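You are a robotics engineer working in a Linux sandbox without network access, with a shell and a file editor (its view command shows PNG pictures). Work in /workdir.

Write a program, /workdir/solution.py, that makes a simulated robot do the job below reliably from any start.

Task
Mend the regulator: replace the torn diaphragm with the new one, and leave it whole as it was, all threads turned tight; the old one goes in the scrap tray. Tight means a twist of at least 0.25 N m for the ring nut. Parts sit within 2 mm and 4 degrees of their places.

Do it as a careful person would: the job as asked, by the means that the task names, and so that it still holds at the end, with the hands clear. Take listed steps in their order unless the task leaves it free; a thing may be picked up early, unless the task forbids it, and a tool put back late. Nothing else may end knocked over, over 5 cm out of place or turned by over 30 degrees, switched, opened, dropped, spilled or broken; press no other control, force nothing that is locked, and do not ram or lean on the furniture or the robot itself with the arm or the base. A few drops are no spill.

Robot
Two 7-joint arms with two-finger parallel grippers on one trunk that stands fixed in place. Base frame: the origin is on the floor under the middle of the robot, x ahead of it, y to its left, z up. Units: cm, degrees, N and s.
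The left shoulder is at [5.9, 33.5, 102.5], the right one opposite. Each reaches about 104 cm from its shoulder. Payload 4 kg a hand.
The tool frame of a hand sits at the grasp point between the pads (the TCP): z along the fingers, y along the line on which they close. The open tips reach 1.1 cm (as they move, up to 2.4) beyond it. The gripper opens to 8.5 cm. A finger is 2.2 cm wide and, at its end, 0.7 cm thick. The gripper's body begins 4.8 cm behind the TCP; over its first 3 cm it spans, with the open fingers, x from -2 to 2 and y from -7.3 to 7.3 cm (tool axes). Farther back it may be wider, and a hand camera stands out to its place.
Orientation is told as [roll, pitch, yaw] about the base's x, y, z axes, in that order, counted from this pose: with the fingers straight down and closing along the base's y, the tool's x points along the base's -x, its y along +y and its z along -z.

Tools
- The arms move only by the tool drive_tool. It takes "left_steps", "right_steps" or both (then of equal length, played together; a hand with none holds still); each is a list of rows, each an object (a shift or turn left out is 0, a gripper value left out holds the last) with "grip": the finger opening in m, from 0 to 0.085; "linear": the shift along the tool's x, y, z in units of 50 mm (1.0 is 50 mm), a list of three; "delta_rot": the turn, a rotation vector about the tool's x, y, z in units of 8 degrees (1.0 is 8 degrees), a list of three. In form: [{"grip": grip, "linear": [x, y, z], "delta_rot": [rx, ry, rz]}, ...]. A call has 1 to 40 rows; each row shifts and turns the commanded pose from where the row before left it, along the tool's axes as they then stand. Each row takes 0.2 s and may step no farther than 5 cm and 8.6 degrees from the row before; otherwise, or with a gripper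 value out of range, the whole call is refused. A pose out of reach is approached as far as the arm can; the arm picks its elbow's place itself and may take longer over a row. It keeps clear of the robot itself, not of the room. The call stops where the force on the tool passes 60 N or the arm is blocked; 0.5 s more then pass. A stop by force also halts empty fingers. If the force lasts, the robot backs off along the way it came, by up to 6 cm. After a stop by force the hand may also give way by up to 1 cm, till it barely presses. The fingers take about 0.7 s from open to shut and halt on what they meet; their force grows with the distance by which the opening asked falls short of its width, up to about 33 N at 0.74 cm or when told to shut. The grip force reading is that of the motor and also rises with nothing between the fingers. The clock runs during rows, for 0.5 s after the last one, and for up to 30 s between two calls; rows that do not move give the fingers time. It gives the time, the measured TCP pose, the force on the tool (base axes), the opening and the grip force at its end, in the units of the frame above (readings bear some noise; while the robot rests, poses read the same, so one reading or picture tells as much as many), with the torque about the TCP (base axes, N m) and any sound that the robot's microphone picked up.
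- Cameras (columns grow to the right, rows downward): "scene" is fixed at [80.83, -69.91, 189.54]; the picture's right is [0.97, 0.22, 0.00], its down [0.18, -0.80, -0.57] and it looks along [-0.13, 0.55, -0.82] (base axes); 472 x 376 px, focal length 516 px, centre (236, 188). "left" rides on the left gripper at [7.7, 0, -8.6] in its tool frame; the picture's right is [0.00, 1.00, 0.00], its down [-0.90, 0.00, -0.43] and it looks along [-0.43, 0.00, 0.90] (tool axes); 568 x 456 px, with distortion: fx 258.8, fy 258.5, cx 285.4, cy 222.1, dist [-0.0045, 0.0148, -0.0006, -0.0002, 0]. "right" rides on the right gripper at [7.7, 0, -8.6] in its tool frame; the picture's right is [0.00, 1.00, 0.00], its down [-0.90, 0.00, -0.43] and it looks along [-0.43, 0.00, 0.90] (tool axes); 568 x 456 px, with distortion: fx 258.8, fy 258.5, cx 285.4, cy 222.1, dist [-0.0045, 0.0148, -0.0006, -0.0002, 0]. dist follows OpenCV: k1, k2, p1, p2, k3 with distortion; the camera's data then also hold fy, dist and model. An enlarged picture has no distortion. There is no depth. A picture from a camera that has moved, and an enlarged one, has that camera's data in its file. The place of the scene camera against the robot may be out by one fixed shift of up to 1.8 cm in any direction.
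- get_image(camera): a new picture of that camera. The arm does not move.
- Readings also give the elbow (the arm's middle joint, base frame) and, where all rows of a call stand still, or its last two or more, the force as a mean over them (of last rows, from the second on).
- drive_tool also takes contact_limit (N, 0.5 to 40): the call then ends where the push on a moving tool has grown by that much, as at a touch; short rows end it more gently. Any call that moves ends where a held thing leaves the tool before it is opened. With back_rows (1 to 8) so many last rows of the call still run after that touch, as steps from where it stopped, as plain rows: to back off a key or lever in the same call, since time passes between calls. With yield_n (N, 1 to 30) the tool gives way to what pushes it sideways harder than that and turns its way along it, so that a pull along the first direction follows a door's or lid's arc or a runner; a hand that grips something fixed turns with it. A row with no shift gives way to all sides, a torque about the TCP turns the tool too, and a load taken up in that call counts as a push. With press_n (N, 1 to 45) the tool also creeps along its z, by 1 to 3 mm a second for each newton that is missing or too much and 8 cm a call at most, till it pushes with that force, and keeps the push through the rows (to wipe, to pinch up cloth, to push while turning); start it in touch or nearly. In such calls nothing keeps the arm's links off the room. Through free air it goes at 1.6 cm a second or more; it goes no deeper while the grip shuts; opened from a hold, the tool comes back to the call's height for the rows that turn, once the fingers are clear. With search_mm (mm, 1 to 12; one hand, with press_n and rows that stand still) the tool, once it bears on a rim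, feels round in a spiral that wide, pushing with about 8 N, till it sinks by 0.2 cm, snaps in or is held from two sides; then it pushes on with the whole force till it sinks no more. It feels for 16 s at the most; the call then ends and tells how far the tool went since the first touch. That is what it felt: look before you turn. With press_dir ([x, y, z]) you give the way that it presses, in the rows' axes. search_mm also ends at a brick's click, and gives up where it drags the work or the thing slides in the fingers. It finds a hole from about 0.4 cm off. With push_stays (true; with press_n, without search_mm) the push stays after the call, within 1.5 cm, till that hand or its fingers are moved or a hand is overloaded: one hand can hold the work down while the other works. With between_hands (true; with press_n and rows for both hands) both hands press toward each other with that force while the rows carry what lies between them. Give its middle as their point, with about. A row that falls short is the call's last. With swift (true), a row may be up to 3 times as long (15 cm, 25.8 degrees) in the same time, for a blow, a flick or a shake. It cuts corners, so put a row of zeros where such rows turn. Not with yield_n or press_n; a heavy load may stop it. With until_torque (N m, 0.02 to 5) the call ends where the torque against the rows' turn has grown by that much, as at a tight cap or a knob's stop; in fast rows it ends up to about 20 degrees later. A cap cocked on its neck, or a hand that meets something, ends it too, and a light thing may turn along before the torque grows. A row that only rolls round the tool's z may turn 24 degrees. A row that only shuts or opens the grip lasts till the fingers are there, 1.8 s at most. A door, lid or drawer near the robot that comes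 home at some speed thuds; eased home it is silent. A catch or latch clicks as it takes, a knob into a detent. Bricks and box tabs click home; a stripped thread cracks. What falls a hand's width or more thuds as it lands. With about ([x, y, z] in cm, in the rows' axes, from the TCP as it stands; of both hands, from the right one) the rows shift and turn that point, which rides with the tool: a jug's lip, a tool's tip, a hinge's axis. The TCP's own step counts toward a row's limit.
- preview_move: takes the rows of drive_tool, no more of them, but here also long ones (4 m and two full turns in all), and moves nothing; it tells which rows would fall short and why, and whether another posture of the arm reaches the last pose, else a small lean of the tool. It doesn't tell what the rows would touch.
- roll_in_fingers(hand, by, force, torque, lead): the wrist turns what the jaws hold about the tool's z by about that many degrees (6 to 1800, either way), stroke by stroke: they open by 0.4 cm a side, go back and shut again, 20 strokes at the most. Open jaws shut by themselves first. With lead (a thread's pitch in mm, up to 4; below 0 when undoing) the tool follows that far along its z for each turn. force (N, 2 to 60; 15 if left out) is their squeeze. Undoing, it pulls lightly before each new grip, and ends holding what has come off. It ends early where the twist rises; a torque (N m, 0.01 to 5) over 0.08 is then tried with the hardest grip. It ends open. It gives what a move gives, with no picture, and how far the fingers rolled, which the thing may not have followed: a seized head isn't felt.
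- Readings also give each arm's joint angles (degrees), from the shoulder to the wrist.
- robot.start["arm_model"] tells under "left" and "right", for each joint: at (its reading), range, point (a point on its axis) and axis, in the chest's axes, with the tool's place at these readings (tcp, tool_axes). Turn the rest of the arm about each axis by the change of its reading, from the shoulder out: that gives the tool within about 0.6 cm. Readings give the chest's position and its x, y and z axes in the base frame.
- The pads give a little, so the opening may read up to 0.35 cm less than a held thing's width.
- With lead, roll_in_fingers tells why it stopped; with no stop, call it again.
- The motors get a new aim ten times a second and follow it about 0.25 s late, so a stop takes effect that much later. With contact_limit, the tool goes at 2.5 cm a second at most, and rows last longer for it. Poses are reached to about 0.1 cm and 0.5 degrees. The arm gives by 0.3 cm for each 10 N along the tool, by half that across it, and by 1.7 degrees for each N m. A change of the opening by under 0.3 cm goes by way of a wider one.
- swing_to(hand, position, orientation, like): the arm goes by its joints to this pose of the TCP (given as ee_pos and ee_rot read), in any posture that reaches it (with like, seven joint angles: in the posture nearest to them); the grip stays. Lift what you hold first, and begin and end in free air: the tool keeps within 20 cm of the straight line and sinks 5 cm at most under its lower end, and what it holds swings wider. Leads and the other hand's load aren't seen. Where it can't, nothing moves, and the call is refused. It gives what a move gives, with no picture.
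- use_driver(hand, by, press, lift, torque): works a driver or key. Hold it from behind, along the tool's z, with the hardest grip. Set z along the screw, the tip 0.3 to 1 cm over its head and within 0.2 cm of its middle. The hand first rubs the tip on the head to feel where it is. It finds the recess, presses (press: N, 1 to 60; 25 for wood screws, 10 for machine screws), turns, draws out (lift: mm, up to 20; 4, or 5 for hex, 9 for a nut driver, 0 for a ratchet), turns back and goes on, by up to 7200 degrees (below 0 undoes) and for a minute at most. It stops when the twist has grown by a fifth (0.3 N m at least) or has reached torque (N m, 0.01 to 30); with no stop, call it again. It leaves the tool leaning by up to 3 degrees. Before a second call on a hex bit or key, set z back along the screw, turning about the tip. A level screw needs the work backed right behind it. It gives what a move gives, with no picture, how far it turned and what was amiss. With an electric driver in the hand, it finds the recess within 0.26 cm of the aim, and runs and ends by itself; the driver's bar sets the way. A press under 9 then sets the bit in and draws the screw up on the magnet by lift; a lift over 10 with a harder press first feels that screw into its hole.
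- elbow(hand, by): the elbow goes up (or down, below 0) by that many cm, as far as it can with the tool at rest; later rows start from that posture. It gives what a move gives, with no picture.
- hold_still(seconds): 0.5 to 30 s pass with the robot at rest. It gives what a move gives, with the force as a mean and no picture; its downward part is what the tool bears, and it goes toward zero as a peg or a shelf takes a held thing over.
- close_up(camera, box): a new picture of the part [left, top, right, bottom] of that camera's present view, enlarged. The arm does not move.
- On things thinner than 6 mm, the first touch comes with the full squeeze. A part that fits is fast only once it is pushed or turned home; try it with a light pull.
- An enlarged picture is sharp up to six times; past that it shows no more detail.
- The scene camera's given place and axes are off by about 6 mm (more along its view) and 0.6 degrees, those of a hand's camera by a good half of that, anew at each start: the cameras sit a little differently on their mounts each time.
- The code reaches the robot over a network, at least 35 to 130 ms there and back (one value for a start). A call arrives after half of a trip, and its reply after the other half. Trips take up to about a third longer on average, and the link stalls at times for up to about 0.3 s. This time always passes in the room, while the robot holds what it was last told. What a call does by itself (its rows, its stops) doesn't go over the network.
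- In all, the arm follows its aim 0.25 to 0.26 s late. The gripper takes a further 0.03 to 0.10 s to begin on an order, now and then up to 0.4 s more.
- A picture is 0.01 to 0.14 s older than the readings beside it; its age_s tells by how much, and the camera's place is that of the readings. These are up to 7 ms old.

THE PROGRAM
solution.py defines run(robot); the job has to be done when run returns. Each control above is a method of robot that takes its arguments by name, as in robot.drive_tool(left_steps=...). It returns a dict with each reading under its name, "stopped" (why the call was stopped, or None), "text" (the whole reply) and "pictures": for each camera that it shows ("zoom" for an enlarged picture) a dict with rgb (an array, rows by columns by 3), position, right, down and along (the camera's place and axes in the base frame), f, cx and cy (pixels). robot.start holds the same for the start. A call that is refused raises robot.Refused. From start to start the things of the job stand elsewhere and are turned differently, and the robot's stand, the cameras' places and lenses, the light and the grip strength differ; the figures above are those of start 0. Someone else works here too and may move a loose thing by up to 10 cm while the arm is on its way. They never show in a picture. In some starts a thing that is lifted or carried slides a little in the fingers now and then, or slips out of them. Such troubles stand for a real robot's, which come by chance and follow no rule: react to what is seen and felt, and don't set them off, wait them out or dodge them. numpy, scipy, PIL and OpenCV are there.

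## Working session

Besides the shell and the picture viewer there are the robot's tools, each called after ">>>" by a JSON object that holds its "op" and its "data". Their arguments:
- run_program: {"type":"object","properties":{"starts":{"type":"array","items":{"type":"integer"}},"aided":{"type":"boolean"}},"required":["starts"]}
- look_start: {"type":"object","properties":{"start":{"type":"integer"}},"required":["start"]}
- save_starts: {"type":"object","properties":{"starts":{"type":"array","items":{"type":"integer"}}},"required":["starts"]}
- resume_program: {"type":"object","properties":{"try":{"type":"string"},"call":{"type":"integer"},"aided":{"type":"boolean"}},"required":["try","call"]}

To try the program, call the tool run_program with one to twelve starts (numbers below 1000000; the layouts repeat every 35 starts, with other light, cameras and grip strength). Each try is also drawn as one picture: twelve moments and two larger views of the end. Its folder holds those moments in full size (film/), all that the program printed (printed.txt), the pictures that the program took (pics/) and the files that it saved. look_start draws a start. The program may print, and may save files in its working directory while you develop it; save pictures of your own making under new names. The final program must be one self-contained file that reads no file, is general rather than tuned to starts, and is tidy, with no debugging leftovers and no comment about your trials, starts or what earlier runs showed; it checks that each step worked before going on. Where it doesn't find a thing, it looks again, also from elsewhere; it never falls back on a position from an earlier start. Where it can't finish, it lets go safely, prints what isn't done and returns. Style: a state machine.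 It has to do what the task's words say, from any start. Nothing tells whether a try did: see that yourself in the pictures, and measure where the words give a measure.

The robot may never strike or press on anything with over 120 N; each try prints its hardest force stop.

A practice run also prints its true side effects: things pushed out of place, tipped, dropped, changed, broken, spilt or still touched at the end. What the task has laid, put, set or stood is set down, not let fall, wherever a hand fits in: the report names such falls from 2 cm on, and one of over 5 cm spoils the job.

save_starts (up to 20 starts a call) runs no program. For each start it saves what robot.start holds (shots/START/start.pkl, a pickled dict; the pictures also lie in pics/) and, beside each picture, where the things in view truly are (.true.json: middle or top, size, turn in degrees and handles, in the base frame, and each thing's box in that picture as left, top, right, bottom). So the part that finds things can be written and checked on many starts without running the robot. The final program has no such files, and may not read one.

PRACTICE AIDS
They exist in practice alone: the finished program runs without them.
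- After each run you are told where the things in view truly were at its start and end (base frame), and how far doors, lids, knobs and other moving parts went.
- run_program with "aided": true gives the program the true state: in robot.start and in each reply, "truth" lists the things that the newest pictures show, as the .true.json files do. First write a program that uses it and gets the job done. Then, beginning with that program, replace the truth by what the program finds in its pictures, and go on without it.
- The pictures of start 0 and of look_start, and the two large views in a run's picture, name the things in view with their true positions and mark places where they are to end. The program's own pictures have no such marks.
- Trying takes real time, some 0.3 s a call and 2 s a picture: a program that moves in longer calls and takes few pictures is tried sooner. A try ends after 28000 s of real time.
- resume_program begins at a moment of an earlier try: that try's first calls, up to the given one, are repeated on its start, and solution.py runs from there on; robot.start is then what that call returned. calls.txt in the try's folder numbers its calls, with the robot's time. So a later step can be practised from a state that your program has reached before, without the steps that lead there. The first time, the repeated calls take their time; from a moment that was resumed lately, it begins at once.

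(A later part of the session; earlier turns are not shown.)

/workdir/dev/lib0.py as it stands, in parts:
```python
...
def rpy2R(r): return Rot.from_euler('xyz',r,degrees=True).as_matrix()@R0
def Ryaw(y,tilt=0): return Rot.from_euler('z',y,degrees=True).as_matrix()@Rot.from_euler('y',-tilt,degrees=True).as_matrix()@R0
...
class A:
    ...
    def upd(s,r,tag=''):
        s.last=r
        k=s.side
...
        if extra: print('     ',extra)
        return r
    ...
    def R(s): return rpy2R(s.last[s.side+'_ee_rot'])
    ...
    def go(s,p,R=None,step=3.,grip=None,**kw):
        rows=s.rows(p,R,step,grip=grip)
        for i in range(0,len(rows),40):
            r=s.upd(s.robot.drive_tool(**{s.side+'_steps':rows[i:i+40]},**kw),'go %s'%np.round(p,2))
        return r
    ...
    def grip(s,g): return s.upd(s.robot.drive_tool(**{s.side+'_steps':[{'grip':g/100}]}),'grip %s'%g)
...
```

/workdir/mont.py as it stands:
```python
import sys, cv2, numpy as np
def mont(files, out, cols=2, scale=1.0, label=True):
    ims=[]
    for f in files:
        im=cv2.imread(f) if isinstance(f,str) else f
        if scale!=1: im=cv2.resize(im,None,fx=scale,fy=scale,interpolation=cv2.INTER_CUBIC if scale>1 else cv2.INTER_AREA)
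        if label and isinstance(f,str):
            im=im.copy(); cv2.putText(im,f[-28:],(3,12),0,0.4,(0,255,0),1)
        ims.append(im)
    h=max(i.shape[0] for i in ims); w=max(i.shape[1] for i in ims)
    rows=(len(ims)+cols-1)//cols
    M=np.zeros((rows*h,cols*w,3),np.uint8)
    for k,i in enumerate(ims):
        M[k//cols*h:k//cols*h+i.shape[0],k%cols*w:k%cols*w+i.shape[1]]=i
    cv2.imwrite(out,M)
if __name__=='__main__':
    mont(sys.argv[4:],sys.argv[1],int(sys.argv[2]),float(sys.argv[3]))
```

>>> {"op": "resume_program", "data": {"try": "011_start0", "call": 204, "aided": true}}

```text
start 0: the program ran to its end; ended at 453 s after 103 calls; force stops 0; side effects: reg nut is still touched; picture: runs/013_start0/film.png
truly, at the start (base frame, cm): diaphragm middle [64.0, 6.0, 75.1], turned -63.0 degrees; bonnet middle [57.3, -2.1, 82.3], turned -45.0 degrees; ring nut middle [57.3, -2.1, 80.2], turned -45.0 degrees; scrap tray top [74.4, -18.2, 74.4], turned -59.0 degrees; scrap tray middle [74.4, -18.2, 75.2], turned -59.0 degrees
truly, at the end (base frame, cm): bonnet middle [57.3, -2.1, 82.3], turned -67.0 degrees; ring nut middle [57.3, -2.1, 80.2], turned 10.0 degrees; torn diaphragm middle [65.4, -10.5, 75.1], turned -45.0 degrees; scrap tray top [74.4, -18.2, 74.4], turned -59.0 degrees; scrap tray middle [74.4, -18.2, 75.2], turned -59.0 degrees; regulator leaflet middle [87.8, 9.3, 87.3], turned -34.0 degrees
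e mF [-0.18, -0.58, 0.53]
[-0.05 -0.37 -0.33  0.38 -0.05 -0.14 -0.18  0.15] [-0.17 -0.06 -0.07]
   TRUE ring nut [57.3, -2.1, 80.2] [5.7, 5.7, 1.6] 12.0 0 [79.4, 81.0]
drive t 390.0 p [57.29, -2.12, 81.0] r [0.0, -0.3, -176.9] F [0.5, 1.6, 0.1] T [-0.64, -0.16, -0.27] gap 5.6 32.7 stop None mF [-0.3, 0.09, 0.56]
[-0.36  0.38  0.28 -0.39  0.19  0.43 -0.27 -0.35] [ 0.05  0.01 -0.01]
   TRUE ring nut [57.3, -2.1, 80.2] [5.7, 5.7, 1.6] 12.0 0 [79.4, 81.0]
drive t 397.9 p [57.28, -2.11, 81.0] r [0.0, -0.3, -177.4] F [-0.6, 1.3, 0.5] T [-0.52, -0.19, 0.13] gap 5.63 32.2 stop None mF [-0.11, 0.07, 0.38]
[-0.34  0.36 -0.13 -0.4  -0.2   0.33 -0.41  0.45] [-0.11 -0.02 -0.04]
   TRUE ring nut [57.3, -2.1, 80.2] [5.7, 5.7, 1.6] 12.0 0 [79.4, 81.0]
drive t 406.0 p [57.28, -2.11, 80.98] r [0.0, -0.4, -177.8] F [-0.6, 0.8, -0.2] T [-0.69, -0.16, -0.03] gap 5.63 32.0 stop None mF [0.23, -0.27, -0.05]
[ 0.09 -0.37  0.28  0.41 -0.04  0.12  0.43 -0.34] [-0.03 -0.01  0.07]
   TRUE ring nut [57.3, -2.1, 80.2] [5.7, 5.7, 1.6] 12.0 0 [79.4, 81.0]
drive t 414.6 p [57.27, -2.11, 81.02] r [0.0, -0.4, -178.1] F [0.1, -1.7, -1.5] T [0.49, 0.09, 0.65] gap 5.63 31.8 stop None mF [-0.42, -0.5, -3.36]
[-0.06  0.21 -0.34  0.28  0.07 -0.18 -0.24  0.38] [-0.14 -0.01  0.02]
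   TRUE ring nut [57.3, -2.1, 80.2] [5.7, 5.7, 1.6] 11.0 0 [79.4, 81.0]
drive t 422.5 p [57.27, -2.11, 81.05] r [0.0, -0.4, -178.7] F [-0.1, -0.7, -1.3] T [0.77, 0.11, 0.26] gap 5.63 32.0 stop None mF [-0.72, -0.3, -1.6]
[-0.34  0.53 -0.22  0.34 -0.34  0.42 -0.38  0.49] [-0.09  0.01  0.06]
   TRUE ring nut [57.3, -2.1, 80.2] [5.7, 5.7, 1.6] 11.0 0 [79.4, 81.0]
drive t 430.3 p [57.27, -2.12, 81.04] r [0.0, -0.5, -179.1] F [-0.9, -2.1, -0.6] T [0.4, 0.0, -0.01] gap 5.63 31.9 stop None mF [-0.75, -0.07, -0.92]
[-0.26  0.44 -0.33  0.43 -0.37  0.39 -0.37  0.49] [0.02 0.01 0.05]
   TRUE ring nut [57.3, -2.1, 80.2] [5.7, 5.7, 1.6] 10.0 0 [79.4, 81.0]
drive t 438.2 p [57.28, -2.12, 81.04] r [-0.1, -0.7, -179.6] F [-4.2, -1.3, -0.6] T [0.63, 0.04, 0.51] gap 5.63 32.4 stop None mF [-3.61, -0.3, -0.64]
[-0.25  0.47 -0.22  0.26  0.37 -0.34  0.32 -0.35] [-0.11  0.05  0.03]
   TRUE ring nut [57.3, -2.1, 80.2] [5.7, 5.7, 1.6] 10.0 0 [79.4, 81.0]
drive t 446.0 p [57.29, -2.12, 81.05] r [-0.1, -0.8, -180.0] F [-0.7, -0.6, -2.6] T [-0.33, 0.05, -0.14] gap 5.63 32.3 stop None mF [-0.92, -0.56, -1.17]
[-0.29 -0.36  0.21  0.25  0.02  0.48  0.6   0.19] [-0.2  -0.05  0.14]
   TRUE ring nut [57.3, -2.1, 80.2] [5.7, 5.7, 1.6] 10.0 0 [79.4, 81.0]
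```

```bash
cd /workdir; head -8 runs/013_start0/printed.txt; cat > dev/e1.py <<'EOF'
def run(robot):
    rng=np.random.default_rng(0)
    p=np.array(robot.start['left_ee_pos']); R=rpy2R(robot.start['left_ee_rot'])
    def mv(d,n,tail=0,rot=0,**k):
        nonlocal p,R
        rows=[]
        for i in range(n):
            rows.append({'linear':(d/n/5).tolist(),'delta_rot':[0,0,rot/n/8]})
        r=robot.drive_tool(left_steps=rows+[{}]*tail,**k)
        p=p+R@d
        return np.r_[np.array(r['left_ee_pos'])-p]
    np.set_printoptions(precision=2,suppress=True,linewidth=200)
    for name,d,n,tail,k in [('z1',[0,0,1],1,0,{}),('z.1',[0,0,.1],1,0,{}),('z.1t',[0,0,.1],1,3,{}),('z1cl',[0,0,1],4,0,{'contact_limit':5}),('x.1',[.1,0,0],1,0,{}),('x.1t',[.1,0,0],1,3,{}),('y1',[0,1,0],1,0,{}),('z-.1t',[0,0,-.1],1,3,{})]:
        E=np.array([mv(np.array(d,float),n,tail,**k) for i in range(6)])
        print(name); print(E.T)
EOF
cat dev/lib0.py dev/e1.py > solution.py
```

```text
roll t 371.5 p [57.28, -2.13, 81.05] r [0.0, -0.4, -175.6] F [0.1, 0.3, 0.6] T [-0.02, 0.01, -0.01] gap 7.15 0.1 stop the twist at the wrist rose to the torque asked for mF [-0.1, -0.05, 0.0]
      ['fingers rolled: 124.0', 'strokes: 3', 'stopped: the twist at the wrist rose to the torque asked for']
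   TRUE ring nut [57.3, -2.1, 80.2] [5.7, 5.7, 1.6] 12.0 0 [79.4, 81.0]
grip 0 t 373.1 p [57.28, -2.12, 81.06] r [-0.1, -0.4, -175.6] F [-0.4, -0.7, 1.5] T [0.43, 0.1, 0.22] gap 5.62 33.0 stop None mF [-0.02, 0.1, 0.61]
drive t 374.3 p [57.28, -2.12, 81.05] r [-0.1, -0.3, -175.9] F [0.0, -0.4, 1.5] T [0.43, 0.11, 0.4] gap 5.62 32.7 stop None mF [-0.31, -0.17, 0.79]
[-0.32 -0.34 -0.38  0.32  0.32  0.28  0.26  0.22] [0.14 0.02 0.05]
   TRUE ring nut [57.3, -2.1, 80.2] [5.7, 5.7, 1.6] 12.0 0 [79.4, 81.0]
drive t 382.2 p [57.29, -2.12, 81.02] r [0.0, -0.3, -176.4] F [0.1, -1.7, 0.6] T [0.62, 0.17, 0.14] gap 5.62 32.2 stop None mF [-0.18, -0.58, 0.53]
```

>>> {"op": "run_program", "data": {"starts": [0], "aided": true}}

```text
start 0: the program ran to its end; ended at 54 s after 48 calls; force stops 0; side effects: none; picture: runs/014_start0/film.png
truly, at the start (base frame, cm): diaphragm middle [64.0, 6.0, 75.1], turned -63.0 degrees; bonnet middle [57.3, -2.1, 82.3], turned -45.0 degrees; ring nut middle [57.3, -2.1, 80.2], turned -45.0 degrees; scrap tray top [74.4, -18.2, 74.4], turned -59.0 degrees; scrap tray middle [74.4, -18.2, 75.2], turned -59.0 degrees
truly, at the end (base frame, cm): diaphragm middle [64.0, 6.0, 75.1], turned -63.0 degrees; bonnet middle [57.3, -2.1, 82.3], turned -45.0 degrees; ring nut middle [57.3, -2.1, 80.2], turned -45.0 degrees; scrap tray top [74.4, -18.2, 74.4], turned -59.0 degrees; scrap tray middle [74.4, -18.2, 75.2], turned -59.0 degrees
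z1
[[-0.09  0.   -0.01 -0.04 -0.05 -0.04]
 [-0.02 -0.02 -0.03 -0.08 -0.07  0.03]
 [ 0.02 -0.02  0.01  0.04  0.04  0.03]]
z.1
[[ 0.03  0.04  0.04  0.04  0.04  0.01]
 [-0.02  0.    0.    0.01 -0.02  0.03]
 [-0.01 -0.01 -0.01 -0.02 -0.03 -0.06]]
z.1t
[[ 0.01  0.05  0.04  0.03  0.05 -0.01]
 [ 0.03  0.03  0.01 -0.01  0.01  0.  ]
 [ 0.04  0.04  0.04  0.02  0.03  0.07]]
z1cl
[[ 0.02 -0.02  0.   -0.03 -0.04 -0.01]
 [-0.07  0.02  0.05 -0.03  0.   -0.01]
 [-0.    0.04 -0.04  0.02 -0.03  0.04]]
x.1
[[-0.02 -0.02 -0.02  0.    0.11  0.06]
 [ 0.1   0.06  0.04  0.    0.01 -0.03]
 [ 0.03  0.04  0.06  0.05  0.05  0.05]]
x.1t
[[ 0.01 -0.01 -0.02 -0.01 -0.02  0.  ]
 [-0.04 -0.04  0.02 -0.01 -0.03 -0.03]
 [ 0.03  0.03  0.04  0.06  0.03  0.04]]
y1
[[ 0.05  0.03 -0.03  0.03  0.04 -0.02]
 [-0.03 -0.03  0.01  0.03  0.01 -0.01]
 [ 0.04  0.05  0.02  0.05  0.08  0.05]]
z-.1t
[[-0.02 -0.01  0.   -0.01 -0.01 -0.01]
 [ 0.03  0.    0.   -0.01  0.   -0.01]
 [ 0.06  0.05  0.05  0.06  0.05  0.05]]
```

```bash
cd /workdir; cat > dev/e1.py <<'EOF'
def run(robot):
    a=A(robot,'left')
    np.set_printoptions(precision=2,suppress=True,linewidth=200)
    def S(tag):
        rs=[robot.hold_still(seconds=0.5) for k in range(6)]
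        q=np.array([r['left_wrist_torque'] for r in rs])
        t=[t for t in robot.get_image(camera='left')['truth'] if t['name']=='ring nut'][0]
        print(tag,'yaw',rs[-1]['left_ee_rot'][2],'nut',t['yaw'],'Tz %.2f sd'%q[:,2].mean(),q.std(0),'gf',rs[-1]['left_gripper_force'],rs[-1]['left_ft_force'])
    def turn(d): robot.drive_tool(left_steps=[{'delta_rot':[0,0,d/8/max(1,int(abs(d)/6))],'linear':[0,0,0.2*d/360/5/max(1,int(abs(d)/6))]}]*max(1,int(abs(d)/6)))
    a.grip(5.3)
    turn(108); S('in')
    for i in range(12): turn(2); S('in')
    a.grip(7); S('open'); a.grip(5.3); S('regrip')
    for i in range(10): turn(-2); S('out')
EOF
cat dev/lib0.py dev/e1.py > solution.py
```

```text
(no output)
```

>>> {"op": "resume_program", "data": {"try": "011_start0", "call": 203, "aided": true}}

```text
start 0: the program ran to its end; ended at 549 s after 201 calls; force stops 0; side effects: reg nut is still touched; picture: runs/015_start0/film.png
truly, at the start (base frame, cm): diaphragm middle [64.0, 6.0, 75.1], turned -63.0 degrees; bonnet middle [57.3, -2.1, 82.3], turned -45.0 degrees; ring nut middle [57.3, -2.1, 80.2], turned -45.0 degrees; scrap tray top [74.4, -18.2, 74.4], turned -59.0 degrees; scrap tray middle [74.4, -18.2, 75.2], turned -59.0 degrees
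truly, at the end (base frame, cm): bonnet middle [57.3, -2.1, 82.3], turned -68.0 degrees; ring nut middle [57.3, -2.1, 80.2], turned 30.0 degrees; torn diaphragm middle [65.4, -10.5, 75.1], turned -45.0 degrees; scrap tray top [74.4, -18.2, 74.4], turned -59.0 degrees; scrap tray middle [74.4, -18.2, 75.2], turned -59.0 degrees; regulator leaflet middle [87.8, 9.3, 87.3], turned -34.0 degrees
grip 5.3 t 355.1 p [57.27, -2.07, 81.29] r [-0.4, 0.2, -100.4] F [-2.4, 0.0, -0.6] T [-0.06, -0.14, 0.07] gap 5.65 12.9 stop None mF [-1.09, 0.28, 0.19]
in yaw 151.4 nut 40.0 Tz -0.00 sd [0.09 0.06 0.04] gf 12.1 [-1.2, -2.5, 0.4]
in yaw 149.5 nut 38.0 Tz 0.00 sd [0.13 0.11 0.03] gf 12.7 [0.3, -3.6, -0.7]
in yaw 147.4 nut 36.0 Tz 0.02 sd [0.17 0.12 0.04] gf 12.3 [0.9, -2.9, -0.1]
in yaw 145.6 nut 34.0 Tz -0.01 sd [0.17 0.14 0.03] gf 11.9 [-1.3, -3.2, -0.2]
in yaw 143.5 nut 31.0 Tz 0.01 sd [0.17 0.11 0.03] gf 12.4 [-0.3, -1.9, -0.4]
in yaw 141.6 nut 29.0 Tz 0.01 sd [0.17 0.18 0.03] gf 12.5 [0.2, -2.9, 0.0]
in yaw 139.6 nut 27.0 Tz 0.00 sd [0.13 0.17 0.05] gf 12.7 [0.8, -2.8, 0.1]
in yaw 137.5 nut 25.0 Tz 0.00 sd [0.11 0.16 0.06] gf 12.6 [-0.5, -3.4, 0.5]
in yaw 135.4 nut 23.0 Tz 0.06 sd [0.1  0.14 0.08] gf 12.3 [0.0, -2.7, 1.0]
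in yaw 133.6 nut 21.0 Tz 0.05 sd [0.09 0.12 0.12] gf 13.2 [-2.8, -1.4, -0.2]
in yaw 131.5 nut 19.0 Tz 0.06 sd [0.08 0.16 0.11] gf 13.4 [-2.7, -2.8, -0.3]
in yaw 129.8 nut 17.0 Tz 0.05 sd [0.06 0.11 0.14] gf 13.0 [-2.4, -2.8, 0.0]
in yaw 127.7 nut 17.0 Tz 0.09 sd [0.09 0.17 0.13] gf 12.2 [-2.6, -1.3, 0.7]
grip 7 t 458.0 p [57.3, -2.03, 81.24] r [0.2, -0.4, 127.7] F [0.6, 0.6, -0.3] T [0.03, 0.02, -0.04] gap 7.03 0.0 stop None mF [-0.01, -0.64, -1.01]
open yaw 127.7 nut 17.0 Tz -0.00 sd [0.02 0.02 0.02] gf 0.0 [-0.3, -1.1, -0.5]
grip 5.3 t 466.3 p [57.25, -2.06, 81.23] r [0.1, -0.3, 127.7] F [-3.1, 0.2, 0.1] T [0.0, 0.02, -0.03] gap 5.67 12.9 stop None mF [-1.33, -0.08, 0.3]
regrip yaw 127.7 nut 17.0 Tz 0.00 sd [0.07 0.12 0.12] gf 12.8 [-2.1, -0.4, 0.6]
out yaw 129.8 nut 17.0 Tz 0.01 sd [0.05 0.1  0.14] gf 13.0 [-3.1, 0.0, 0.2]
out yaw 131.7 nut 17.0 Tz -0.05 sd [0.07 0.13 0.13] gf 12.2 [-4.0, -1.9, 0.1]
out yaw 133.7 nut 17.0 Tz -0.09 sd [0.07 0.11 0.13] gf 11.8 [-4.6, -0.4, 1.0]
out yaw 135.5 nut 18.0 Tz -0.03 sd [0.07 0.13 0.08] gf 11.1 [-3.3, 0.2, 0.6]
out yaw 137.5 nut 19.0 Tz -0.06 sd [0.08 0.12 0.08] gf 11.3 [-3.3, -0.3, 0.8]
out yaw 139.6 nut 21.0 Tz -0.02 sd [0.08 0.15 0.1 ] gf 11.4 [-3.2, -2.3, 0.0]
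out yaw 141.6 nut 23.0 Tz -0.10 sd [0.17 0.11 0.03] gf 11.2 [-1.9, -3.4, -0.2]
out yaw 143.7 nut 26.0 Tz 0.01 sd [0.19 0.17 0.07] gf 12.0 [-1.4, -2.8, -1.4]
out yaw 145.5 nut 27.0 Tz -0.02 sd [0.18 0.13 0.06] gf 12.0 [-2.5, -0.4, -0.6]
out yaw 147.8 nut 30.0 Tz -0.00 sd [0.23 0.14 0.03] gf 11.0 [-2.8, -1.9, -0.3]
```

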